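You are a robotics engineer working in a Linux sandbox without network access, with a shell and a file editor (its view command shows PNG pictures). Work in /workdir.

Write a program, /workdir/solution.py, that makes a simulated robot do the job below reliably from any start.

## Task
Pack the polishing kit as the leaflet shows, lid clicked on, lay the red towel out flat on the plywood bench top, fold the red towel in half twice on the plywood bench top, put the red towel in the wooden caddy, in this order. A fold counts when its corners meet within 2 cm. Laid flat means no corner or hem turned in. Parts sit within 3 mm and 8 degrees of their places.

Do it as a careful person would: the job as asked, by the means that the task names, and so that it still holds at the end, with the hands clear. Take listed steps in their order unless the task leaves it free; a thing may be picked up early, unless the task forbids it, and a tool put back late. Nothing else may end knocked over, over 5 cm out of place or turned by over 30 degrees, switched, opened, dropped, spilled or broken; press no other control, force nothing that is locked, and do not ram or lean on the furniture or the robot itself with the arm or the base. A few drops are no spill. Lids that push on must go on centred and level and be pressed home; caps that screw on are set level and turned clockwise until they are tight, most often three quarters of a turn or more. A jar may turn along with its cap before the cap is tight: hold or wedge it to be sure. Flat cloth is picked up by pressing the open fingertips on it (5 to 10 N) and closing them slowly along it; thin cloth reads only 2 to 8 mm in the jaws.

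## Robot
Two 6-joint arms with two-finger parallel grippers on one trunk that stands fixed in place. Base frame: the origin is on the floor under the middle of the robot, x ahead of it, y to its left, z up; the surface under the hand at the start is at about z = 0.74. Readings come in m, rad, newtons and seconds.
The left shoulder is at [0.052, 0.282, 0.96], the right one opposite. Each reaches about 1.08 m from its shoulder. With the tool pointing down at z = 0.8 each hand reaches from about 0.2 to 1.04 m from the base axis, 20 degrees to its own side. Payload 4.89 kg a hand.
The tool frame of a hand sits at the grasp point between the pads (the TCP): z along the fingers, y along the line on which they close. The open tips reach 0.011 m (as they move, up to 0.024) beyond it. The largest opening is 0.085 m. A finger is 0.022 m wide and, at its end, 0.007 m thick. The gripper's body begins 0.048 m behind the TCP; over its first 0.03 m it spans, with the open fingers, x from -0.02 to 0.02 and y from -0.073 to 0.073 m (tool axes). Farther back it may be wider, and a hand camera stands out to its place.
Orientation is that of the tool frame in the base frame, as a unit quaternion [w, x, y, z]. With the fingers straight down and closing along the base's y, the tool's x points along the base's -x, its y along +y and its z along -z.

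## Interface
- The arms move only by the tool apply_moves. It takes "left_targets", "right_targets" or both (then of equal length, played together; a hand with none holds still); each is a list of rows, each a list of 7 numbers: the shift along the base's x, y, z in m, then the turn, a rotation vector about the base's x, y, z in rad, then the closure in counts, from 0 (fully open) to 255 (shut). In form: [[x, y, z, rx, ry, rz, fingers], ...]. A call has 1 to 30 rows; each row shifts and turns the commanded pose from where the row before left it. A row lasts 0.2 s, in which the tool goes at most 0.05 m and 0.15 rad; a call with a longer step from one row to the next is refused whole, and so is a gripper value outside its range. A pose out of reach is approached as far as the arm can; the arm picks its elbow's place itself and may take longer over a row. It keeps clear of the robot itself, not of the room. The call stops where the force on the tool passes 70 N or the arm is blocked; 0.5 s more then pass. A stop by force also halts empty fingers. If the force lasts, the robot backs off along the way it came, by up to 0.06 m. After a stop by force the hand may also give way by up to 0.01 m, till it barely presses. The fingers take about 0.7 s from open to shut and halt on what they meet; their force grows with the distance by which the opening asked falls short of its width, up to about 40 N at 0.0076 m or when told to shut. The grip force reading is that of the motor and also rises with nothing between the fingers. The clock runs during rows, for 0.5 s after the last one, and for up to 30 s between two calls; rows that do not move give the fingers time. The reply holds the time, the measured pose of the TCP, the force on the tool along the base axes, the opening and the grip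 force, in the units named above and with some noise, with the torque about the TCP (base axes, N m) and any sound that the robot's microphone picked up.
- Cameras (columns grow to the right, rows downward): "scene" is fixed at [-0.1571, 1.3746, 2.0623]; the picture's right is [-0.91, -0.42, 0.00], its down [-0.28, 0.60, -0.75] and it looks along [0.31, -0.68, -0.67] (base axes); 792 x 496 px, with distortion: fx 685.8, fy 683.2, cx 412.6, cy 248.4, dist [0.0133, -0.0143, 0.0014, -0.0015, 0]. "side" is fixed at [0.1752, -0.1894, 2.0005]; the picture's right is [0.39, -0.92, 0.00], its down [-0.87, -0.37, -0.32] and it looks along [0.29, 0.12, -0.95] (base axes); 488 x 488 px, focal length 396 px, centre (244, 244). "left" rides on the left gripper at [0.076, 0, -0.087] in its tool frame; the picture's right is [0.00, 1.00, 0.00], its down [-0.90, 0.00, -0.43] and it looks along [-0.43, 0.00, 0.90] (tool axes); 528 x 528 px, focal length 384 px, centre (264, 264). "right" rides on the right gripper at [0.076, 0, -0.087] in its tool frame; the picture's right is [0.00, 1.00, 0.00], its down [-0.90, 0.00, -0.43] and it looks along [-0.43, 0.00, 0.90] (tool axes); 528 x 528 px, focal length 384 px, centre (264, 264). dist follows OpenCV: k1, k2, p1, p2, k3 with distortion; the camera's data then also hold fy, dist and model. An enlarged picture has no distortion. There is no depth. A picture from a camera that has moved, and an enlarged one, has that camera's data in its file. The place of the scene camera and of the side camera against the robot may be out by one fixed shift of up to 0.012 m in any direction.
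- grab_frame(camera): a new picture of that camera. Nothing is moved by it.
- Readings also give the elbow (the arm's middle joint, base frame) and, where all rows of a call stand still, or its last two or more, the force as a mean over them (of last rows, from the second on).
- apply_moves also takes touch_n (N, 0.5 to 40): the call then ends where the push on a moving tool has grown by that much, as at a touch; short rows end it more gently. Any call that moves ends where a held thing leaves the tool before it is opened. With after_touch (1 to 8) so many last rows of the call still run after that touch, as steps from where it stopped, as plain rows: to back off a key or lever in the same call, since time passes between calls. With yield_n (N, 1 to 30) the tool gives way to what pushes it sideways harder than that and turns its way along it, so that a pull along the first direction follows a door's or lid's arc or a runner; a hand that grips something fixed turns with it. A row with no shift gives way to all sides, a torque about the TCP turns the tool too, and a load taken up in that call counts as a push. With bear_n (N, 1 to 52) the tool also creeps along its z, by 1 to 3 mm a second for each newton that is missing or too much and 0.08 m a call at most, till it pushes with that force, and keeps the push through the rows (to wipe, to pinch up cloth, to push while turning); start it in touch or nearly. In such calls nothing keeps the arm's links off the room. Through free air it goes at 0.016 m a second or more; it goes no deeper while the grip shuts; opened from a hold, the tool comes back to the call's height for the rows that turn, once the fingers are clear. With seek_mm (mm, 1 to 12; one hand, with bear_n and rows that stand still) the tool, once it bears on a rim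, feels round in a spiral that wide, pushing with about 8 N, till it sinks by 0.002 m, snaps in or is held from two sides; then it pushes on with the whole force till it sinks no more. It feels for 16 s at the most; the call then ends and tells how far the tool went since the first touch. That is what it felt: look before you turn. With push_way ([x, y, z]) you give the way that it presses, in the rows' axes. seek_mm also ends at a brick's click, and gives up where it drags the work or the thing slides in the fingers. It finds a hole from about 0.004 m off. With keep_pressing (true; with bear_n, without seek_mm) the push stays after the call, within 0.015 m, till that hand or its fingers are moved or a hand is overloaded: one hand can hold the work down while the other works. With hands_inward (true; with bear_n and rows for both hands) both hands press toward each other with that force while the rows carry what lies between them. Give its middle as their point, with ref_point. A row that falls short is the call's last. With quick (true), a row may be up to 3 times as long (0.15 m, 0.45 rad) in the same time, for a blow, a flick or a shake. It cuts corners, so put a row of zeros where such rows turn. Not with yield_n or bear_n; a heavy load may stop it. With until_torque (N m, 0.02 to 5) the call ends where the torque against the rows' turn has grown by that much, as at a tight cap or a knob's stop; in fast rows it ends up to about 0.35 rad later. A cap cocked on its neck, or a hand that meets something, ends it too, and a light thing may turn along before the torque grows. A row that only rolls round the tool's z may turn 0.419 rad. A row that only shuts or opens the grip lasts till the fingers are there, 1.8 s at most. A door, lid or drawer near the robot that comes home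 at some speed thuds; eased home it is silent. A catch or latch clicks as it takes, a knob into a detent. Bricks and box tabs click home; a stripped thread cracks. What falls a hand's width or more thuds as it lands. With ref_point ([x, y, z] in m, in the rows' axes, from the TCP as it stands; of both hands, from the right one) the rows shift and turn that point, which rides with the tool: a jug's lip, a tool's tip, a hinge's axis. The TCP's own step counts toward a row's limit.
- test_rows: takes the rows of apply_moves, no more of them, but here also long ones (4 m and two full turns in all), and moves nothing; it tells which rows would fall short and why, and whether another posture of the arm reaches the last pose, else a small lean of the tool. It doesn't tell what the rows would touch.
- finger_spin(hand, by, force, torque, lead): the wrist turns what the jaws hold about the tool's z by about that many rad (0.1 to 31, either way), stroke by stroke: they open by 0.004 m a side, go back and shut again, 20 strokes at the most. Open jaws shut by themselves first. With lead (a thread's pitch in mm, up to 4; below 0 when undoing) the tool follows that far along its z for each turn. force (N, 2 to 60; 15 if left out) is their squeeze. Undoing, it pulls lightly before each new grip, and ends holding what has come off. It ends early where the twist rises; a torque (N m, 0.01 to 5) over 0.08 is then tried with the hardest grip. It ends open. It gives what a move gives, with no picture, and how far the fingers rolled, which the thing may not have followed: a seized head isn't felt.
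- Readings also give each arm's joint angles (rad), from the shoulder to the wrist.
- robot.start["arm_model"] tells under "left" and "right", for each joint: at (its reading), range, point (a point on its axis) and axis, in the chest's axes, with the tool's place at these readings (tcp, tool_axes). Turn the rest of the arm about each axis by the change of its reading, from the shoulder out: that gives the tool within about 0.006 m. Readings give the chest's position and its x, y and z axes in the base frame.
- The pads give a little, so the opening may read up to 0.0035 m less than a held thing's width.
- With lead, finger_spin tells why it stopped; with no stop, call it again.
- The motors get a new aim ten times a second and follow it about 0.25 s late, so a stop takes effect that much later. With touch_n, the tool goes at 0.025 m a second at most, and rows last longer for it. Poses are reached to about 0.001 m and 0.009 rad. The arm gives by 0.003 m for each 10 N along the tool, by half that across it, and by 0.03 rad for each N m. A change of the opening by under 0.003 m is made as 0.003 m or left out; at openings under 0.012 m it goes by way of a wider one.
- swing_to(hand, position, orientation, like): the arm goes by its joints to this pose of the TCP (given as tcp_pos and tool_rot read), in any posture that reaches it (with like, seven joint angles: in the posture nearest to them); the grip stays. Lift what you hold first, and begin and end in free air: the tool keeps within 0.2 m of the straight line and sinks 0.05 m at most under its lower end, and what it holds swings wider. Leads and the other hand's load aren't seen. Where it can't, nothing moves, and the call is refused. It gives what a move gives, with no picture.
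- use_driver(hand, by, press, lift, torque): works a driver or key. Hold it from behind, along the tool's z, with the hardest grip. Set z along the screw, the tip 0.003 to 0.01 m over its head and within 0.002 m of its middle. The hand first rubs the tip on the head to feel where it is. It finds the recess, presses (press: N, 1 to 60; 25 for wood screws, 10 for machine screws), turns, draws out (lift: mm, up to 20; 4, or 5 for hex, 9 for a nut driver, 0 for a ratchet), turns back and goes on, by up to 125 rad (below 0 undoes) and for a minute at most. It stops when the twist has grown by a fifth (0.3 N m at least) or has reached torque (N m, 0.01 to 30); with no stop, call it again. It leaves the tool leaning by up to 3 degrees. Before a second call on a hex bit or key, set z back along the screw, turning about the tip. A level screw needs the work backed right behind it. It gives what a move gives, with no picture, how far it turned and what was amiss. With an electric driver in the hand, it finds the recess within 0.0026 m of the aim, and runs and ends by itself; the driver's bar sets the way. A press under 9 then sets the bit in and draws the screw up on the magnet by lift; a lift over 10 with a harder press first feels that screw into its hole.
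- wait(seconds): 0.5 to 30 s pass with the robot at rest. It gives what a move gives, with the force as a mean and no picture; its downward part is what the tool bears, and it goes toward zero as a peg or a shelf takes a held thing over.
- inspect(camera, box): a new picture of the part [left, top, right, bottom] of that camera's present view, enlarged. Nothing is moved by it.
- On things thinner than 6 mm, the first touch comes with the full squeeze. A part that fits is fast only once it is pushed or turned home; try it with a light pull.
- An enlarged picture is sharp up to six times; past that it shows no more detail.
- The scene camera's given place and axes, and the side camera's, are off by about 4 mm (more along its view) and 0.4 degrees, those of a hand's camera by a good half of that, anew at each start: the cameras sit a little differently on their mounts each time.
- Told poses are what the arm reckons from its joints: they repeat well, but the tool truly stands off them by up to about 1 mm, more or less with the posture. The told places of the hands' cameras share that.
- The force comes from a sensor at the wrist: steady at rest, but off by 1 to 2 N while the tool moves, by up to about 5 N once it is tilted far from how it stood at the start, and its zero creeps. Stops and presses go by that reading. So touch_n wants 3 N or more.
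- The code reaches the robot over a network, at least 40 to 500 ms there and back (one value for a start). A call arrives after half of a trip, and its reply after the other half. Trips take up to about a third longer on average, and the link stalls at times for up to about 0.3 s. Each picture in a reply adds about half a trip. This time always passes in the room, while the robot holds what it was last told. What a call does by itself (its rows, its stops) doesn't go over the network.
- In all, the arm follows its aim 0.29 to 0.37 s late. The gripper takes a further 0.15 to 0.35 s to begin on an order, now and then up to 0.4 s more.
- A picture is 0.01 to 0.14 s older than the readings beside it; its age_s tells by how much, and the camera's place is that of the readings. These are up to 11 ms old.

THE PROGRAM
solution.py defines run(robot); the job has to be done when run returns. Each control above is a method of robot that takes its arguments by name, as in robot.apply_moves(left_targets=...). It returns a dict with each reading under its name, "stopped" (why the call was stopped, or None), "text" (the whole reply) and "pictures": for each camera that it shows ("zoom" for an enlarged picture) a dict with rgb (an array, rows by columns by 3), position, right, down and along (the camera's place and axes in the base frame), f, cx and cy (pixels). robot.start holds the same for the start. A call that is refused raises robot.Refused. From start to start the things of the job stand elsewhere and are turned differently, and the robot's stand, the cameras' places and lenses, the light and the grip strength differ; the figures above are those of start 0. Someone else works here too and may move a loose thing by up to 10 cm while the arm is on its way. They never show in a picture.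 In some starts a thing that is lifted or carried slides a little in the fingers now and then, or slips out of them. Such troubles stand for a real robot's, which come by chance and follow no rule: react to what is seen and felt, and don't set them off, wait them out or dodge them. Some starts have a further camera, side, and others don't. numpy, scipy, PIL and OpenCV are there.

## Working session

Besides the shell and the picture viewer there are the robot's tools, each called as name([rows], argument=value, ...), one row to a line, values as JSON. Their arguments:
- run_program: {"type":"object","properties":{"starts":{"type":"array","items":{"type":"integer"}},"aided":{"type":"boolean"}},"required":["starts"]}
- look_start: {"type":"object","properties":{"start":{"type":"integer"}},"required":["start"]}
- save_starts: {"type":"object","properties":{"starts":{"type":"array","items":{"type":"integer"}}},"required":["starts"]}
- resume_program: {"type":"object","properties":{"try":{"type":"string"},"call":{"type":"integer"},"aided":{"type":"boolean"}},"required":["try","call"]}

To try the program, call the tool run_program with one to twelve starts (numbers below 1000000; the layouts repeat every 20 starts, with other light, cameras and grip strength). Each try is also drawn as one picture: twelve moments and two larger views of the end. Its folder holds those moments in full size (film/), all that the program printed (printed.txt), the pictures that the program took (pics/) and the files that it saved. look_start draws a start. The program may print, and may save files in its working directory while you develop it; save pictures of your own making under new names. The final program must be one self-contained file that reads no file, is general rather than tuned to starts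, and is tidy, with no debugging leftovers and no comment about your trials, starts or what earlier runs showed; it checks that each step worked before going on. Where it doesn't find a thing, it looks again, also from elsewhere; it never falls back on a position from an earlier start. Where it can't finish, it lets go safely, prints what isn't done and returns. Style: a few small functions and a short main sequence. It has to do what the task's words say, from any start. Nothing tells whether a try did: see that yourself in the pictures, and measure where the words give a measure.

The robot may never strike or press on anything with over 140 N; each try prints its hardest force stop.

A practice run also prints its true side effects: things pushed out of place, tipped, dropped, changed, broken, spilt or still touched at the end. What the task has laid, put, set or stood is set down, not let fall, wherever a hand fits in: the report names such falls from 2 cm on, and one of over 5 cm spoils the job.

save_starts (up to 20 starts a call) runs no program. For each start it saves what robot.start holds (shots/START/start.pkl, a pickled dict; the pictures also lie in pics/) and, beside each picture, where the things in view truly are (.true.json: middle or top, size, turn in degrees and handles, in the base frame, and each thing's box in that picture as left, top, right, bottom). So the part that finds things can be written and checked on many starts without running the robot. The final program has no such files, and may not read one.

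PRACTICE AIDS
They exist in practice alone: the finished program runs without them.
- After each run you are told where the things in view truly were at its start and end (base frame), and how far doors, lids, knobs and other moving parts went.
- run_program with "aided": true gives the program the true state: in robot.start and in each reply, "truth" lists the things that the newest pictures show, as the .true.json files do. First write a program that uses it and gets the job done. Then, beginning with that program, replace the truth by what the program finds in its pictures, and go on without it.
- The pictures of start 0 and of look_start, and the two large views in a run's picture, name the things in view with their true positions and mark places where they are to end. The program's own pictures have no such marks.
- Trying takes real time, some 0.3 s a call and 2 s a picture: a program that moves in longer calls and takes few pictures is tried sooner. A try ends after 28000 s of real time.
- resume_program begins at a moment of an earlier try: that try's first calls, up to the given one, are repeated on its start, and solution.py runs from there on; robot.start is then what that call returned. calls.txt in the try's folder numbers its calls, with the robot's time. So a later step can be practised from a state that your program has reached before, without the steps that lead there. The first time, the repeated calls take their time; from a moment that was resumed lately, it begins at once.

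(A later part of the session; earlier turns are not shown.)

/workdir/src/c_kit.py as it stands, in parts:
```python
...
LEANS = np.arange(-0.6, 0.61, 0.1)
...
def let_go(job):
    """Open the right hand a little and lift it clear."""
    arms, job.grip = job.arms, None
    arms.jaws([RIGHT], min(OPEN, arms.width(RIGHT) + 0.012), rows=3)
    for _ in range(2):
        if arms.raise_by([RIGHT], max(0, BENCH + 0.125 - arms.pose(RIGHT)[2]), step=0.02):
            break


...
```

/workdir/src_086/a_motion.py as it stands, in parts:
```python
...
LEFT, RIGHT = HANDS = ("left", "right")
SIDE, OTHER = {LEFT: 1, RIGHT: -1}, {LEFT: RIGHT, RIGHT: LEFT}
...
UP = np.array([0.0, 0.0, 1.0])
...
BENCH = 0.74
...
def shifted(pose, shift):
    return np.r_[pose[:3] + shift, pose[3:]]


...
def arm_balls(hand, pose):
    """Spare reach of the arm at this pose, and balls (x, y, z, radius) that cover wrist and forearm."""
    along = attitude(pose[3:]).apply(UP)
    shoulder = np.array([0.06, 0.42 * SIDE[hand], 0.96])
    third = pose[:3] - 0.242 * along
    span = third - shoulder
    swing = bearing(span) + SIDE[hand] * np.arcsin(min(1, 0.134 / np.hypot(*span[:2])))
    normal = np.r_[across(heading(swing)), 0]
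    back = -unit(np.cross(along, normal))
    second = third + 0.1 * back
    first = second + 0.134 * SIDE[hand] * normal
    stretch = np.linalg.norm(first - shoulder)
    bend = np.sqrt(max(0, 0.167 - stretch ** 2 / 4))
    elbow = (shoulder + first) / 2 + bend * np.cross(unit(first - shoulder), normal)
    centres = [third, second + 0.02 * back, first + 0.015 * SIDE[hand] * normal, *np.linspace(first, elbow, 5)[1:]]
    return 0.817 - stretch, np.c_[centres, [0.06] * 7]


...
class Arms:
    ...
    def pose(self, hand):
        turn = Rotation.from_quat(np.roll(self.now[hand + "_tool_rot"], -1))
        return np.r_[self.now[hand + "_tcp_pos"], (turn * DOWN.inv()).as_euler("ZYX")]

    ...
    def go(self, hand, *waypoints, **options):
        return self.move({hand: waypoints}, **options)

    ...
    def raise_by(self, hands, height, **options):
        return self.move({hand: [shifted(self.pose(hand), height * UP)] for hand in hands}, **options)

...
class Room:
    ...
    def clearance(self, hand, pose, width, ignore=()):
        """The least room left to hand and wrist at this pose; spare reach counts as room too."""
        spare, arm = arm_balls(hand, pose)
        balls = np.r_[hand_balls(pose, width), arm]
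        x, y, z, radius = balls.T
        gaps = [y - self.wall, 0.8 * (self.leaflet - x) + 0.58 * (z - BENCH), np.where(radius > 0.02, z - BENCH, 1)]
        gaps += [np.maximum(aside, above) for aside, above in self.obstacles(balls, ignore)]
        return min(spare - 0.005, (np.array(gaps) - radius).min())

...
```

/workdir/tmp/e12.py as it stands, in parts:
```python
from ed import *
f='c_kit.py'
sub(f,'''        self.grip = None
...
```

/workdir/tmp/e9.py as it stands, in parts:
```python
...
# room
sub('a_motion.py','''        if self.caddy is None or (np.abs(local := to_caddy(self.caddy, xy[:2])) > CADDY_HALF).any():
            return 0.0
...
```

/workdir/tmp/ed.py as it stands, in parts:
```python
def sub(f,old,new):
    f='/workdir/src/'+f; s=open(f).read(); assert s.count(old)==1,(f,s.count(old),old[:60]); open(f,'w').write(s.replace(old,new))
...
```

```bash
cd /workdir; cat src/e_fold.py; cat dev.sh final.sh; cat tmp/t5.py; cat exp_r.py; cat exp_light.py
```

```text
# ---------------------------------------------------------------- folding

OVERHANG = 0.021                            # much more, and the hem hangs down
GAP = 0.004                                 # between the bench's edge and the finger under the hem
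FALL = 0.0205                               # how far beyond the fingertips a hem lands
CREEP = 0.004                               # carrying draws the upper half this far back from the corners
TILTS = (1.0, 0.9, 0.8, 0.7, 0.6, 0.5)
CLOSING = (0.065, 0.04, 0.012, 0.0)         # openings by which the jaws shut on a hem


def corners_of(outline):
    """The corners of a four-sided outline that lies about square to the bench: [near, far][right, left]."""
    middle, *halves = box_of(outline)
    ahead, aside = sorted(halves, key=lambda half: -abs(unit(half)[0]))
    axes = np.array([ahead * np.sign(ahead[0]), aside * np.sign(aside[1])])
    local = (outline - middle) @ np.linalg.inv(axes)

    def hems(along, out):
        chosen = [(sign * out > 0.6) & (abs(along) < 0.8) for sign in (-1, 1)]
        return [np.polyfit(along[points], out[points], 1) for points in chosen]

    return middle + np.array([[np.linalg.solve([[1, -end[0]], [-side[0], 1]], [end[1], side[1]])
                               for side in hems(*local.T)] for end in hems(*local.T[::-1])]) @ axes


def tilted(point, yaw, lean, tilt, width=0.0):
    """The pose with the fingertips about this point and the hand then tipped to point forward."""
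    turn = Rotation.from_rotvec([0, -tilt, 0]) * Rotation.from_euler("ZY", (yaw, lean))
    return posed(point, (0, 0, tip_reach(width)), turn.as_euler("ZYX"))


def see_folded(job, folds):
    """The corners of the towel, which must lie as the neat rectangle that so many folds give."""
    size = TOWEL / np.array([(1, 1), (1, 2), (2, 2)][folds])
    outline = see_towel(job, RIGHT, job.room.home() - 0.02 * AHEAD, size[0] + 0.06)
    tw('FOLDS %d' % folds, outline)  #D
    sides = 2 * np.linalg.norm(box_of(outline)[1:], axis=1)
    if np.abs(sides - size).max() > 0.025 or area_of(outline) < 0.88 * sides.prod():
        raise Trouble("the towel does not lie neatly")
    return corners_of(outline)


def shove(job, spot, goal, turn):
    """Slide and turn the towel under the open fingertips of the right hand."""
    drag(job, {RIGHT: [posed(at(xy, 0.004), (0, 0, tip_reach(OPEN)), (yaw, 0, 0))
                       for xy, yaw in [(spot, -turn / 2), (goal, turn / 2)]]}, OPEN, 8)


def slide_out(job, corners):
    """Slide the towel until its near side stands out over the bench's edge; give its corners.

    That side droops, so its place is reckoned from the far one. The cloth is always drawn, never pushed.
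    """
    for _ in range(4):
        goal = np.array([job.room.front - OVERHANG + 0.003 * job.room.setbacks + TOWEL, job.room.home()[1]])
        near, far = corners
        if (np.abs(far.mean(axis=0) - goal) < (0.003, 0.015)).all() and np.ptp(far[:, 0]) < 0.006:
            return corners
        side = unit(far[1] - far[0])
        inward = far[:, 0].mean() > goal[0]
        back = TOWEL - 0.065 if inward else 0.06
        shove(job, far.mean(axis=0) + back * across(side), goal - (back + 0.002 * inward) * AHEAD, np.arcsin(side[0]))
        outline = see_towel(job, RIGHT, goal - TOWEL / 2 * AHEAD, TOWEL + 0.03)
        corners = corners_of(outline)
        tw('slid', outline); note('overhang', job.room.front + TOWEL - corners[1, :, 0], 'true', (job.true_front - np.sort(true_corners()[:, 0])).clip(-0.1))  #D
    raise Trouble("the towel does not slide to the bench's edge")


def scoop(room, y, out, angles, tilt):
    """Poses that bring one finger under the hem that stands so far out at this y, raise it and shut the jaws on it.

    The stations are the lower fingertip's distance from the bench's edge, its height, the opening and the tilt.
    """
    corner = 0.011 * abs(np.sin(angles[1]))                 # by which a leaning fingertip reaches farther
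    low, high = max(0.016 - OPEN * np.sin(tilt), -0.04), 0.004 + corner * np.cos(tilt)
    clear = GAP + 0.0015 * (1 + room.setbacks) + corner * np.sin(tilt)
    stations = [(0, 0.07, OPEN, 0), (out + 0.012, 0.03, OPEN, tilt), (out + 0.012, low, OPEN, tilt),
                (clear, low, OPEN, tilt), (clear, high, OPEN, tilt), *[(GAP, high, width, tilt) for width in CLOSING]]
    return [tilted(at((room.front - back + width / 2 * np.cos(tip), y), height + width / 2 * np.sin(tip)),
                   *angles, tip, width) for back, height, width, tip in stations]


def take_hem(job, paths, layers):
    """From over the hem, scoop it up and grip it by its faces; the bench's edge is sighted from close by first."""
    arms, shift = job.arms, (find_front(job.look(), job.room.front) - job.room.front, 0, 0)
    note('front', np.array([job.room.front - job.true_front, job.room.front + shift[0] - job.true_front]))  #D

    def stage(first, last):
        return {hand: [shifted(pose, shift) for pose in poses[first:last]] for hand, poses in paths.items()}

    shut = (arms.move(stage(1, 4), step=0.015, rest=1)
            and arms.move(stage(4, -1), step=0.005, width=(OPEN, *CLOSING[:-1]), touch_n=15)
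            and any(arms.move(stage(-1, None), step=0.004, width=0.0) for _ in range(3)))
    rel('shut', job)  #D
    if not (shut and all(0.5 * layers * LAYER < arms.width(hand) < layers * LAYER + 0.0025 for hand in paths)):
        arms.jaws(list(paths), OPEN, rows=3)
        arms.move({hand: [shifted(arms.pose(hand), (-0.03, 0, 0)), *poses[1::-1]] for hand, poses in paths.items()},
                  step=0.012)
        raise Trouble("the hem does not lie flat between the fingers")


def arc(start, goal, angles, tilt, back):
    """Poses that carry the hem, which is held at the start, over to the goal; the hand tips from `tilt` to `back`."""
    top = np.linalg.norm(goal - start) / 2 - 0.025
    return [tilted(at(start + share * (goal - start), 0.014 + height * top), *angles, tip) for share, height, tip in
            [(0.02, 0.1, tilt), (0.4, 0.92, 0.2), (0.5, 1, 0), (0.6, 0.92, 0), (0.82, 0.42, back), (0.92, 0.18, back),
             (0.96, 0.1, back), (1, 0, back)]]


def sight_corners(job, corners, ahead):
    """For each hand, the towel's near (-1) or far (1) corner as its camera shows it, or else as it is expected."""
    cell, half, free, seen = 0.0005, 24, 36, {}
    rows, columns = np.indices((2 * half + 1,) * 2) - half
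    for hand, corner in zip((RIGHT, LEFT), corners):
        view, cloth = job.look(hand), (ahead * rows < 0) & (SIDE[hand] * columns < 0)
        chart = view.chart(view.shares["towel"], corner - (half + free) * cell, (2 * (half + free) + 1,) * 2, cell,
                           0.0035 * ahead)
        weights = np.float32(cloth / cloth.sum() - 3 * ~cloth / (~cloth).sum())
        score, where = peak(cv2.matchTemplate(chart, weights, cv2.TM_CCORR))
        note("corner" if ahead > 0 else "near", float(score), (where - free) * cell)  #D
        seen[hand] = corner + (where - free) * cell * (score > 0.6)
    return seen


def plan_fold(job, corners):
    """For each hand, the poses that take up its near corner and those that lay it on the far one."""
    room, (near, far) = job.room, corners
    apart = near[1, 1] - near[0, 1] - 0.04
    starts = {hand: np.array([room.front - GAP, near[:, 1].mean() + SIDE[hand] * apart / 2]) for hand in HANDS}
    goals = {hand: far.mean(axis=0) + SIDE[hand] * apart / 2 * unit(far[1] - far[0]) - FALL * AHEAD for hand in HANDS}
    wide = apart > 0.2
    for back, tilt, leans in product((-0.3, 0), TILTS, [(0, 0), (0.3, 0)] if wide else [(-0.3, -0.3), (-0.1, -0.5)]):
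        angles = {hand: (-SIDE[hand] * np.pi / 2, lean) for hand, lean in zip(HANDS, leans)}
        taking = {hand: scoop(room, starts[hand][1], OVERHANG, angles[hand], tilt) for hand in HANDS}
        laying = {hand: arc(starts[hand], goals[hand], angles[hand], tilt, back) for hand in HANDS}
        if (min(room.clearance(hand, pose, 0.02) for hand in HANDS for pose in laying[hand]) > 0
                and job.arms.reaches({hand: taking[hand] + laying[hand] for hand in HANDS})):
            note('fold', back, tilt, leans)  #D
            return taking, laying
    raise Trouble("the towel lies out of reach")


def fold(job, folds):
    """Carry the near side of the towel, which has so many folds as yet, over onto the far one."""
    arms, corners = job.arms, slide_out(job, see_folded(job, folds))
    taking, laying = plan_fold(job, corners)
    arms.park(RIGHT)
    mark(job)  #D
    arms.travel({hand: poses[0] for hand, poses in taking.items()}, 0.1, width=OPEN, rest=2)
    near = sight_corners(job, corners[0], -1)
    take_hem(job, taking, 2 ** folds)
    arms.lead({hand: poses[:-2] for hand, poses in laying.items()}, step=0.012, rest=2)
    far = sight_corners(job, corners[1], 1)
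    note("true", *(true_corners()[job.ref[1][2:], :2] - corners[1]))  #D
    free = [LEFT] if folds else HANDS       # on the right, the first fold leaves no corners
    aside = np.mean([far[hand][1] - near[hand][1] - (laying[hand][-1] - laying[hand][0])[1] for hand in free])
    shifts = {hand: np.array([far[hand][0] - expected[0], aside]) + CREEP * folds
              for hand, expected in zip((RIGHT, LEFT), corners[1])}
    arms.lead({hand: [shifted(pose, np.r_[shifts[hand], 0]) for pose in poses[-2:]] for hand, poses in laying.items()},
              step=0.012, rest=1)
    rel('down', job)  #D
    sweep_off(job, HANDS, AHEAD)
    arms.move({hand: [shifted(arms.pose(hand), [0, 0.06 * SIDE[hand], 0.05])] for hand in HANDS})
    arms.park(*HANDS)


def turn_towel(job, folds, angle):
    """Turn the folded towel on the bench."""
    shove(job, see_folded(job, folds).mean(axis=(0, 1)), job.room.home(), angle)


def sweep_off(job, hands, way):
    """Let go of a hem, moving on so that it falls forward."""
    arms = job.arms
    arms.jaws(hands, 0.014, rows=2)
    arms.move({hand: [shifted(arms.pose(hand), np.r_[0.013 * way, 0.013])] for hand in hands}, step=0.006, width=0.04)
    arms.move({hand: [shifted(arms.pose(hand), np.r_[0.01 * way, 0.04])] for hand in hands}, step=0.01)


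# ---------------------------------------------------------------- stowing

PEAK = 0.028                                # how far the four corners stand out over the bench's edge
SLING = 0.2                                 # how far the folded towel hangs below the fingertips


def slide_corners_out(job):
    """Slide the folded towel, which lies with its four corners toward the robot, out to the edge; give their y."""
    middle = job.room.home()
    for _ in range(5):
        outline = see_towel(job, RIGHT, middle, 0.27)
        goal = np.array([job.room.front - PEAK + 0.003 * job.room.setbacks, job.room.home()[1]])
        near, _, _, far = sorted(corners_of(outline).reshape(4, 2), key=lambda corner: corner[0])
        way, middle = unit(far - near), goal + DIAGONAL / 4 * AHEAD
        tw('FOLDS 2', outline); note("diamond", near - goal, way)  #D
        if (np.abs(near - goal) < (0.003, 0.015)).all() and abs(way[1]) < 0.08:
            return near[1]
        shove(job, near + 0.1 * way, goal + 0.1 * AHEAD, -bearing(way))
    raise Trouble("the towel does not slide to the bench's edge")


def rate_layings(room):
    """Ways of laying the towel along a diagonal of the tray: (worth, angles for taking it, poses, direction).

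    A tipped hand buckles the hanging towel, so it tips late if there is room for that.
    """
    stations = [(-0.135, SLING + 0.04), (-0.125, SLING + 0.003), (-0.105, SLING - 0.008), (-0.105, SLING - 0.04),
                (-0.02, 0.09), (0.078, 0.014)]
    tilts = (0.3, 0.15, 0, -0.15, -0.3)
    for quarter, sense, lean, early, late in product(range(-4, 5), (-1, 1), LEANS[::2], tilts, tilts):
        yaw = room.caddy[2] + (quarter + 0.5) * np.pi / 2
        way = sense * across(heading(yaw))
        if abs(yaw) < 2.2 and abs(late - early) < 0.4:
            turns = (Rotation.from_rotvec(np.outer([early] * 5 + [late], np.r_[across(way), 0]))
                     * Rotation.from_euler("ZY", (yaw, lean))).as_euler("ZYX")
            poses = [posed(at(from_caddy(room.caddy, TRAY) + ahead * way, TRAY_FLOOR + height), (0, 0, tip_reach(0.0)),
                           turn) for (ahead, height), turn in zip(stations, turns)]
            past_parts = way @ across(heading(room.caddy[2])) < 0
            worth = (min(0.012, *(room.clearance(RIGHT, pose, 0.03) for pose in poses)) - 0.004 * past_parts
                     - 0.015 * abs(lean) - 0.06 * abs(early) - 0.015 * abs(late - 0.3) - 0.001 * abs(yaw))
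            yield worth, (sense * np.pi / 2, lean), poses, way


def peel(room, y, angles, tilt):
    """Poses that raise the towel by its corners, which are held at this y, until it hangs free."""
    stations = [(0.005, 0, 0.025, tilt), (0.11, 0, 0.095, 0), (0.2, 0, 0.17, 0), (0.21, -0.05, SLING + 0.1, 0)]
    return [tilted(at((room.front - GAP + ahead, y + aside), height), *angles, tip)
            for ahead, aside, height, tip in stations]


def plan_stowing(job, y):
    """The best poses that the arm can follow to take, raise, carry and lay the towel, and the direction of laying."""
    layings = sorted(rate_layings(job.room), key=lambda option: -option[0])[:60]
    for (worth, angles, laying, way), tilt in product(layings, TILTS):
        taking, raising = scoop(job.room, y, PEAK, angles, tilt), peel(job.room, y, angles, tilt)
        carrying = [*np.linspace(raising[-1], shifted(laying[0], 0.06 * UP), 3)[1:], laying[0]]
        if job.arms.reaches({RIGHT: taking + raising + carrying + laying}):
            note('stow', float(worth), way, laying[-1][3:], tilt)  #D
            return taking, raising, carrying, laying[1:], way
    raise Trouble("the caddy's tray is out of reach")


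def stow(job):
    """Take the folded towel by its four corners and lay it in the caddy's tray."""
    arms, y = job.arms, slide_corners_out(job)
    mark(job)  #D
    survey(job)
    taking, raising, carrying, laying, way = plan_stowing(job, y)
    arms.travel({RIGHT: taking[0]}, 0.1, width=OPEN)
    take_hem(job, {RIGHT: taking}, 4)
    arms.lead({RIGHT: raising}, step=0.015)
    rel('hang', job)  #D
    arms.lead({RIGHT: carrying}, step=0.02, rest=4)
    snap(job)  #D
    arms.lead({RIGHT: laying}, step=0.012)
    sweep_off(job, [RIGHT], way)


def check_tray(job):
    """Make sure that the towel lies folded within the tray."""
    outline = outline_in(look_down(job, RIGHT, from_caddy(job.room.caddy, TRAY), 0.26), 0.008)
    tw('TRAY', outline); note(to_caddy(job.room.caddy, true_corners()[:, :2].mean(axis=0)))  #D
    if outline is None or np.abs(to_caddy(job.room.caddy, outline) - TRAY).max() > 0.12:
        raise Trouble("the towel does not lie within the tray")
    if abs(area_of(outline) / TOWEL ** 2 - 0.26) > 0.03:
        raise Trouble("the towel has not stayed folded")
#!/bin/bash
cd /workdir; cat src/[a-y]_*.py devlib.py ${1:-exp.py} > solution.py; python -m pyflakes solution.py 2>/dev/null; python -c "import ast;ast.parse(open('solution.py').read())"
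#!/bin/bash
cd /workdir; python - <<'P'
import glob
parts=[''.join(l for l in open(f) if not l.rstrip().endswith('#D')).strip('\n') for f in sorted(glob.glob('src/[a-y]_*.py'))]
open('solution.py','w').write('\n\n\n'.join(parts)+'\n')
P
python -c "import ast;ast.parse(open('solution.py').read())"; wc -l solution.py
from vis import *
def selfgap(hand,pose,w=OPEN):
    a=hand_balls(pose,w); b=arm_balls(hand,pose)[1][2:]
    d=np.linalg.norm(a[:,None,:3]-b[:,:3],axis=2)-a[:,None,3]-b[:,3]
    along=attitude(pose[3:]).apply(UP); sh=np.array([0.06,0.42*SIDE[hand],0.96]); sp=pose[:3]-0.242*along-sh
    sw=bearing(sp)+SIDE[hand]*np.arcsin(min(1,0.134/np.hypot(*sp[:2])))
    return d.min(),np.unravel_index(d.argmin(),d.shape),along[:2]@across(heading(sw))*SIDE[hand]
for p in ([0.721,-0.127,0.865,2.19,1.07,0],[0.717,-0.134,0.881,2.119,1.025,0.008],[0.721,-0.127,0.774,2.192,1.072,0]):
    p=np.array(p); print('crash',selfgap(RIGHT,p),selfgap(RIGHT,p,0.03))
for front,tilt in [(0.34,0.7),(0.44,0.8),(0.44,0.9),(0.49,1.0),(0.54,1.0)]:
    room=Room(front=front)
    for name,hand,y,ang in [('f1',RIGHT,-0.10,(np.pi/2,0)),('f1',LEFT,0.18,(-np.pi/2,0)),('f2',RIGHT,-0.02,(np.pi/2,-0.3)),('f2',LEFT,0.10,(-np.pi/2,-0.3)),('st',RIGHT,0.04,(np.pi/2,0.4)),('st',RIGHT,0.04,(np.pi/2,-0.4)),('st',RIGHT,0.04,(-np.pi/2,0.4)),('st',RIGHT,0.04,(-np.pi/2,-0.4))]:
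        g=[selfgap(hand,p) for p in scoop(room,y,0.025,ang,tilt)]
        m=min(g,key=lambda t:t[0]); print(front,tilt,name,hand,np.round(ang,1),'gap %.3f'%m[0],[int(i) for i in m[1]],'side %.2f'%max(t[2] for t in g))
def begin(job): pass
def run(robot):
    job=Job(Spy(robot)); job.robot.start=job.robot.wait(seconds=0.5); arms=job.arms=Arms(job.robot)
    def J(t): log(t,arms.pose(RIGHT).round(3),np.array(arms.now['right_joint angles']),arms.now['stopped'],[l[:200] for l in arms.now['text'].splitlines() if 'short' in l],round(arms.now['time'],1))
    let_go(job); J('raised')
    send=arms.send
    def spy(steps,widths,**o):
        rows=np.c_[steps[RIGHT],np.interp(widths[RIGHT], (0, OPEN), (255, 0))]; log(len(rows),rows[:3],rows[-4:]); log(job.robot.test_rows(right_targets=rows.tolist())['text']); return True
    arms.send=spy
    arms.travel({RIGHT:(0.49+0.15,-0.3,1.2,0.3,-0.05,0)}, 0.125, rest=2, width=OPEN)
    arms.send=send
    arms.jaws([RIGHT],OPEN); J('opened')
    arms.go(RIGHT,(0.49+0.15,-0.3,1.2,0.3,-0.05,0), rest=2, width=OPEN); J('go')
    showlog()
DROPS=2
def mark(job): job.ref=(np.zeros((4,3)),[0,1,2,3])
def rel(tag,job): pass
def snap(job): pass
real_carry=carry; TODROP=[]
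def carry(job,goal):
    part=job.grip.part
    if part not in TODROP or job.room.level(goal)<BLOCK_TOP: return real_carry(job,goal)
    TODROP.remove(part); arms=job.arms; go=arms.go
    def cut(hand,*w,**o):
        k=int(RNG.integers(2,len(w))); w=w[:k+2]; wd=arms.asked[RIGHT]; op=arms.width(RIGHT)+0.008
        go(hand,*w,step=o['step'],width=[wd if i<k-2 else op for i in range(len(w))],rest=2); job.grip=None
        note('DROP',part,k,len(w)); return False
    arms.go=cut
    try: real_carry(job,goal)
    finally: del arms.go
def begin(job):
    tr=job.robot.start.get('truth'); b=thing(tr,'plywood bench top','top') if tr else None
    job.true_front=b['top'][0]-0.35 if b else 0
main=run
def run(robot):
    import re
    global RNG
    RNG=np.random.default_rng(int(robot.start['right_tcp_pos'][0]*1e4)+int(robot.start['pictures']['right']['rgb'].sum()))
    TODROP.extend(KIT[i] for i in RNG.choice(5,DROPS,p=[.3,.34,.12,.12,.12]))
    main(Spy(robot))
    L=open('log.txt').read().split('\n')
    builtins.print('spreads',sum('spread' in l for l in L),'slides',sum(' slid open' in l for l in L),'gaps',*[re.search(r'(FOLDS \d|TRAY)',l).group()[-1]+':'+re.search(r'GAP (\d+)',l).group(1) for l in L if re.search('(FOLDS [12]|TRAY).*GAP',l)])
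```

```bash
cd /workdir; grep -h " stow \|^stow\|stow " runs/091_*/log.txt runs/082_*/log.txt runs/083_*/log.txt | cut -c1-150 | head -50; cat devlib.py | head -80
```

```text
#353 stow 0.006 [0.77 0.63] [-0.86 -0.2  -0.15] 0.700
#334 stow 0.002 [-0.73 -0.68] [-0.85 -0.2   0.15] 0.800
#330 stow 0.001 [-0.83  0.55] [ 0.92  0.4  -0.16] 1.000
#304 stow -0.003 [-0.9  -0.43] [-1.19 -0.4   0.16] 1.000
#361 stow 0.004 [-0.74 -0.67] [-0.84  0.   -0.15] 1.000
#323 stow -0.006 [ 0.8 -0.6] [ 0.86  0.4  -0.16] 1.000
#325 stow -0.003 [-0.83 -0.55] [-1.05 -0.4   0.16] 1.000
#315 stow 0.010 [0.73 0.68] [-0.82  0.   -0.3 ] 0.900
#351 stow 0.010 [0.95 0.32] [-1.25  0.   -0.3 ] 0.800
#380 stow -0.002 [-0.66 -0.75] [-0.72  0.   -0.3 ] 1.000
#337 stow 0.001 [-0.93  0.38] [ 1.12  0.4  -0.16] 1.000
#303 stow 0.002 [-0.72 -0.69] [-0.84 -0.2   0.15]
#310 stow 0.000 [-0.78  0.63] [ 0.83  0.4  -0.16]
#273 stow -0.003 [-0.89 -0.45] [-1.17 -0.4   0.16]
#286 stow 0.002 [-0.74 -0.68] [-0.83  0.   -0.15]
#271 stow 0.010 [0.71 0.7 ] [-0.8  0.  -0.3]
#274 stow -0.006 [ 0.8 -0.6] [ 0.86  0.4  -0.16]
#290 stow -0.003 [ 0.8 -0.6] [ 0.89  0.2  -0.15]
#278 stow -0.003 [-0.85 -0.53] [-0.98 -0.2  -0.15]
#301 stow -0.004 [ 0.88 -0.47] [1.08 0.4  0.  ]
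#268 stow 0.001 [-0.93  0.38] [ 1.12  0.4  -0.16]
#289 stow 0.006 [0.78 0.62] [-0.87 -0.2  -0.15]
#266 stow 0.007 [-0.74 -0.67] [-0.84  0.    0.  ]
#285 stow 0.009 [-0.85  0.52] [ 1.02  0.   -0.3 ]
#290 stow 0.005 [0.97 0.24] [1.84 0.2  0.15]
#282 stow 0.010 [0.71 0.71] [-0.79  0.   -0.3 ]
#284 stow 0.010 [0.95 0.32] [-1.25  0.   -0.3 ]
#279 stow 0.010 [0.85 0.53] [-1.02  0.   -0.3 ]
#284 stow 0.010 [0.98 0.21] [-1.36 -0.   -0.3 ]
#343 stow -0.002 [-0.66 -0.75] [-0.73 -0.   -0.3 ]
#285 stow -0.002 [-0.66 -0.75] [-0.72  0.   -0.3 ]
import pickle
np.set_printoptions(precision=4, suppress=True, linewidth=150, legacy='1.25')
def thing(truth,name,key='centre'):
    truth=truth['things'] if isinstance(truth,dict) else truth
    return next((t for t in truth if t['name']==name and key in t),None)
def fmt(a):
    if isinstance(a,Part): return a.name
    if isinstance(a,np.ndarray): return str((a*1000).round(1) if np.abs(a).max()<0.2 else a.round(2))
    if isinstance(a,float): return f'{a:.3f}'
    return str(a)
class Spy:
    n=0
    def __init__(s,r): s.r=r; s.start=r.start; s.Refused=r.Refused
    def __getattr__(s,k):
        def f(**a):
            Spy.n+=1; o=getattr(s.r,k)(**a); Spy.last=o
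            snd=[l for l in o['text'].split('\n') if any(w in l.lower() for w in ('sound','hear','click','thud'))]
            if snd or (o.get('stopped') and 'touch_n' not in a): note('!',k,o['stopped'],[x[:120] for x in snd])
            return o
        return f
import builtins
def log(*a):
    with open('log.txt','a') as f: builtins.print(*a,file=f)
def print(*a): log(f'#{Spy.n}',*a); builtins.print(f'#{Spy.n}',*a)
def note(*a): log(f'#{Spy.n}',*map(fmt,a))
TRUE={'wax tin':'wax tin','tin lid':'tin lid','brush':'round waxing brush','phial':'phial of polish','wax stick':'carnauba stick'}
def inhand(job,view,grip):
    pose=job.arms.pose(RIGHT); foot,axis=grip.place(pose); back=attitude(pose[3:]).inv()
    sc,f=fit_part(view,grip.part,foot,axis,reach=30)
    t=thing(Spy.last['truth'],TRUE[grip.part.name]) if 'truth' in Spy.last else None
    if np.linalg.norm(f-foot)>0.003 or (t and np.linalg.norm(np.array(t["centre"])-foot-axis*grip.part.height/2)>0.002): note("inhand",grip.part,float(sc),back.apply(f-foot),*( ('true',back.apply(np.array(t['centre'])-foot-axis*grip.part.height/2),np.diff(t['foot_top_z'])) if t else ()))
def snap(job,size=0.45):
    c=job.robot.start['pictures'].get('scene')
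    if c is None: c=getattr(job,'scene',None) or job.robot.grab_frame(camera='scene')['pictures']['scene']; job.scene=c
    p=(job.arms.pose(RIGHT)[:3]*0.7+job.arms.pose(LEFT)[:3]*0.3) if job.arms.pose(RIGHT)[1]>-0.15 else job.arms.pose(RIGHT)[:3]
    p[2]=0.83; d=p-c['position']; z=d@c['along']; u=c['cx']+c['f']*(d@c['right'])/z; v=c['cy']+c['f']*(d@c['down'])/z; h=size/z*c['f']/2
    job.robot.inspect(camera='scene',box=[int(max(u-h,0)),int(max(v-h,0)),int(min(u+h,792)),int(min(v+h,496))])
    t=thing(Spy.last['truth'],'red towel') if 'truth' in Spy.last else None
    if t: log('      hang',(1000*(np.array(t['own_corners'])-[*job.arms.pose(RIGHT)[:2],0.74])).round().astype(int).tolist())
def tw(tag,outline=None):
    t=thing(Spy.last['truth'],'red towel') if 'truth' in Spy.last else None
    extra=''
    if outline is not None:
        m,a,b=box_of(outline); extra='box %dx%d fill %.3f area %.3f'%(2000*np.linalg.norm(a),2000*np.linalg.norm(b),area_of(outline)/4/np.linalg.norm(a)/np.linalg.norm(b),area_of(outline)/TOWEL**2)
    if not t: return note(tag,extra)
    c=np.array(t['own_corners']); D=lambda i,j:int(1000*np.linalg.norm(c[i,:2]-c[j,:2])); I=lambda v:np.round(1000*v).astype(int).tolist()
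    pairs=[(i,j) for i in range(4) for j in range(i) if D(i,j)<120]
    if len(pairs)>2: o=np.argsort(c[:,2]); extra+=' GAP %d %s'%(max(D(i,j) for i in range(4) for j in range(i)),I((c[o[1:]]-c[o[0]])[:,:2]))
    elif pairs: extra+=' GAP %d %s'%(max(D(*p) for p in pairs),[I(np.diff(c[sorted(p,key=lambda i:c[i,2])],axis=0)[0,:2]) for p in pairs])
    else: extra+=' diag %d %d'%(D(0,2),D(1,3))
    note(tag,'open',t['lies_open'],'top',int(1000*(t['top_z']-0.74)),extra)
def prepare(robot):
    job=Job(Spy(robot)); job.packed=list(KIT) if robot.start['time']>1 else []
    job.arms.travel({LEFT: PARKED[LEFT], RIGHT: (0.48, -0.3, 1.2, 0, 0, 0)}, rest=1,width=OPEN)
    find_edges(job.look(), job.room); survey(job)
    return job
def quick(robot):
    job=Job(Spy(robot)); job.packed=list(KIT)
    tr=job.robot.grab_frame(camera='scene')['truth']; T=lambda n,k='centre':thing(tr,n,k)
    job.scene=Spy.last['pictures']['scene']
    room=job.room; b=T('plywood bench top','top'); room.front=b['top'][0]-0.35; room.wall=b['top'][1]-0.595; room.leaflet=room.front+0.46
    c=T('wooden caddy'); room.caddy=np.array([*c['centre'][:2],np.radians(c['yaw'])])
    for p in KIT:
        t=T(TRUE[p.name])
        if t: room.places[p]=(np.array([*t['centre'][:2],t['foot_top_z'][0]]),UP)
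    return job

HOMEY=0
def true_corners():
    t=thing(Spy.last['truth'],'red towel') if 'truth' in Spy.last else None
    return np.array(t['own_corners']) if t else np.zeros((4,3))
def mark(job):
    job.robot.grab_frame(camera='scene'); c=true_corners(); o=np.argsort(c[:,0]); job.ref=(c,sorted(o[:2],key=lambda i:c[i,1])+sorted(o[2:],key=lambda i:c[i,1]))
def rel(tag,job):
    h=RIGHT; job.robot.inspect(camera=h,box=[114,200,414,500]); p=job.arms.pose(h); p=p[:3]+attitude(p[3:]).apply([0,0,0.024]); c0,o=job.ref; c=true_corners(); d=(c-[*p[:2],0.74])[o]*1000
    I=lambda v:np.round(v).astype(int)
    log('   ',tag,'w',round(job.arms.width(LEFT)*1000,1),round(job.arms.width(RIGHT)*1000,1),'x',I(d[:,0]),'y',I(d[:,1]),'z',I(d[:,2]),'far moved',I(1000*(c-c0)[o[2:],:2]).tolist())
def resumed(robot):
    robot=Spy(robot); robot.start=robot.wait(seconds=0.5)
    tr=robot.grab_frame(camera='scene')['truth']; T=lambda n,k='centre':thing(tr,n,k)
```

```bash
cd /workdir/tmp; cat > e1.py <<'E'
from ed import *
sub('a_motion.py','''    """Spare reach of the arm at this pose, and balls (x, y, z, radius) that cover wrist and forearm."""
''','''    """The arm's spare at this pose, and balls (x, y, z, radius) that cover wrist and forearm.

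    The spare runs out as the arm stretches, and as the hand points so far outward that it nears its own wrist.
    """
''')
sub('a_motion.py','''    return 0.817 - stretch, np.c_[centres, [0.06] * 7]''','''    return min(0.817 - stretch, 0.2 * (0.75 - SIDE[hand] * along @ normal)), np.c_[centres, [0.06] * 7]''')
sub('a_motion.py','''spare reach counts as room too''','''the arm's spare counts as room too''')
sub('c_kit.py','''    """Open the right hand a little and lift it clear."""''','''    """Open the right hand a little, lift it clear and take any steep lean out of it."""''')
sub('c_kit.py','''        if arms.raise_by([RIGHT], max(0, BENCH + 0.125 - arms.pose(RIGHT)[2]), step=0.02):
            break
''','''        clear = shifted(arms.pose(RIGHT), max(0, BENCH + 0.125 - arms.pose(RIGHT)[2]) * UP)
        if arms.go(RIGHT, clear, np.r_[clear[:4], np.clip(clear[4], LEANS[0], LEANS[-1]), clear[5]], step=0.02):
            break
''')
E
cat ed.py; python e1.py; cd ..; grep -n "0.75 - SIDE" src/a_motion.py; ./py tmp/t5.py | head -4; sed -n 125,165p runs/091_start115/calls.txt | cut -c1-150; grep -n "" runs/091_start115/log.txt | head -40 | cut -c1-200
```

```text
def sub(f,old,new):
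    f='/workdir/src/'+f; s=open(f).read(); assert s.count(old)==1,(f,s.count(old),old[:60]); open(f,'w').write(s.replace(old,new))
def between(f,a,b,new):
    g='/workdir/src/'+f; s=open(g).read(); i=s.index(a); j=s.index(b,i) if b else len(s); open(g,'w').write(s[:i]+new+s[j:])
96:    return min(0.817 - stretch, 0.2 * (0.75 - SIDE[hand] * along @ normal)), np.c_[centres, [0.06] * 7]
crash (np.float64(0.00953615902456384), (np.int64(9), np.int64(0)), np.float64(0.8732612779399203)) (np.float64(0.00953615902456384), (np.int64(9), np.int64(0)), np.float64(0.8732612779399203))
crash (np.float64(0.016040737699307805), (np.int64(12), np.int64(0)), np.float64(0.854423286423804)) (np.float64(0.016040737699307805), (np.int64(12), np.int64(0)), np.float64(0.854423286423804))
crash (np.float64(0.009214569987579552), (np.int64(9), np.int64(0)), np.float64(0.8740705505063006)) (np.float64(0.009214569987579552), (np.int64(9), np.int64(0)), np.float64(0.8740705505063006))
0.34 0.7 f1 right [1.6 0. ] gap 0.016 [12, 0] side 0.48
125 243.3 s grab_frame
126 249.0 s apply_moves
127 249.1 s grab_frame
128 253.5 s apply_moves
129 253.6 s grab_frame
130 255.5 s apply_moves
131 255.6 s grab_frame
132 257.7 s apply_moves
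133 260.8 s apply_moves
134 261.9 s apply_moves
135 263.1 s apply_moves
136 264.2 s apply_moves
137 264.3 s grab_frame
138 266.0 s apply_moves
139 267.5 s apply_moves
140 272.1 s apply_moves
141 273.7 s apply_moves
142 274.6 s apply_moves
143 279.9 s apply_moves
144 280.0 s grab_frame
145 284.4 s apply_moves
146 284.5 s grab_frame
147 286.4 s apply_moves
148 286.6 s grab_frame
149 288.6 s apply_moves
150 291.8 s apply_moves
151 292.9 s apply_moves
152 294.1 s apply_moves
153 295.8 s apply_moves
154 297.7 s apply_moves
155 304.6 s apply_moves
156 307.1 s apply_moves
157 308.2 s apply_moves
158 309.4 s apply_moves
159 310.5 s apply_moves
160 314.0 s apply_moves
161 315.9 s apply_moves
162 317.6 s apply_moves
163 320.3 s apply_moves
164 320.9 s grab_frame
165 323.0 s apply_moves
1:#14 track wax tin 0.926 [ 3.2  1.7 -0. ]
2:#16 track wax tin 0.935 [ 0.1 -0.   0. ]
3:#19 track wax tin 0.932 [ 0.5  0.  -0. ]
4:#38 track tin lid 0.923 [3.8 2.  0. ]
5:#40 track tin lid 0.929 [ 0.1  0.2 -0. ]
6:#43 track tin lid 0.924 [0.6 0.2 0. ]
7:#49 ! apply_moves stopped in row 16 (right hand): the force on the tool changed by as much as was asked; the commanded pose now lies on the row's line, as far along as the tool got ['heard: snap']
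8:#61 track brush 0.701 [ 2. -0.  0.]
9:#63 track brush 0.702 [ 1.1 -0.   0. ]
10:#66 track brush 0.540 [ 0.3 -0.1  0. ]
11:#73 inhand brush 0.406 [-3.8  1.7  0. ] true [ 1.1 -0.4 -0.1] [73.]
12:#86 track phial 0.681 [ 3.6 -0.4  0. ]
13:#88 track phial 0.712 [-0.2 -0.   0. ]
14:#94 track phial 0.700 [0.3 0.2 0. ]
15:#101 inhand phial 0.531 [ 1.2  0.4 -0. ] true [ 0.9 -0.2  3.2] [72.]
16:#113 track wax stick 0.931 [3.2 0.7 0. ]
17:#115 track wax stick 0.938 [ 0.5 -0.4 -0. ]
18:#118 track wax stick 0.954 [ 0.7 -0.4  0. ]
19:#121 DROP wax stick 13 15
20:#121 Trying again: the wax stick slipped out
21:#129 track wax stick 0.934 [ 0.6  0.3 -0. ]
22:#131 track wax stick 0.943 [ 0.5 -0.   0. ]
23:#137 track wax stick 0.958 [ 0.5  0.1 -0. ]
24:#140 DROP wax stick 15 17
25:#140 Trying again: the wax stick slipped out
26:#144 stand wax stick [ 0.77 -0.43  0.76] [-0.97  0.24  0.  ] 0.008 0.008
27:#146 track wax stick 0.945 [-0.2  1.7  0. ]
28:#148 track wax stick 0.946 [ 0.4 -0.3  0. ]
29:#160 aside [-0.2 -0.3 -0.4] [ 0.72 -0.13  0.77  2.2   1.07  0.  ]
30:#163 ! apply_moves stopped in row 2 (right hand): the force on the tool passed its limit at 453 N (the readings are from after the stop); the commanded pose is now the measured one []
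31:#163 travel []
32:#165 ! apply_moves stopped in row 2 (right hand): the force on the tool passed its limit at 73 N (the readings are from after the stop); the commanded pose is now the measured one []
33:#165 travel ['right hand out of reach, approached as far as the arm can: row 1 (row 1: joint 5 at its end (1 is at the shoulder); short by 0.032 m and 0.0 rad)']
34:#167 travel ['right hand out of reach, approached as far as the arm can: row 1 (row 1: joint 5 at its end (1 is at the shoulder); short by 0.027 m and 0.0 rad)']
35:#169 travel ['right hand out of reach, approached as far as the arm can: row 1 (row 1: joint 5 at its end (1 is at the shoulder); short by 0.027 m and 0.0 rad)']
36:#171 travel ['right hand out of reach, approached as far as the arm can: row 1 (row 1: joint 5 at its end (1 is at the shoulder); short by 0.027 m and 0.0 rad)']
37:#172 Trying again: cannot see the caddy
38:#175 travel ['right hand out of reach, approached as far as the arm can: row 1 (row 1: joint 5 at its end (1 is at the shoulder); short by 0.027 m and 0.0 rad)']
39:#177 travel ['right hand out of reach, approached as far as the arm can: row 1 (row 1: joint 5 at its end (1 is at the shoulder); short by 0.027 m and 0.0 rad)']
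40:#179 travel ['right hand out of reach, approached as far as the arm can: row 1 (row 1: joint 5 at its end (1 is at the shoulder); short by 0.027 m and 0.0 rad)']
```

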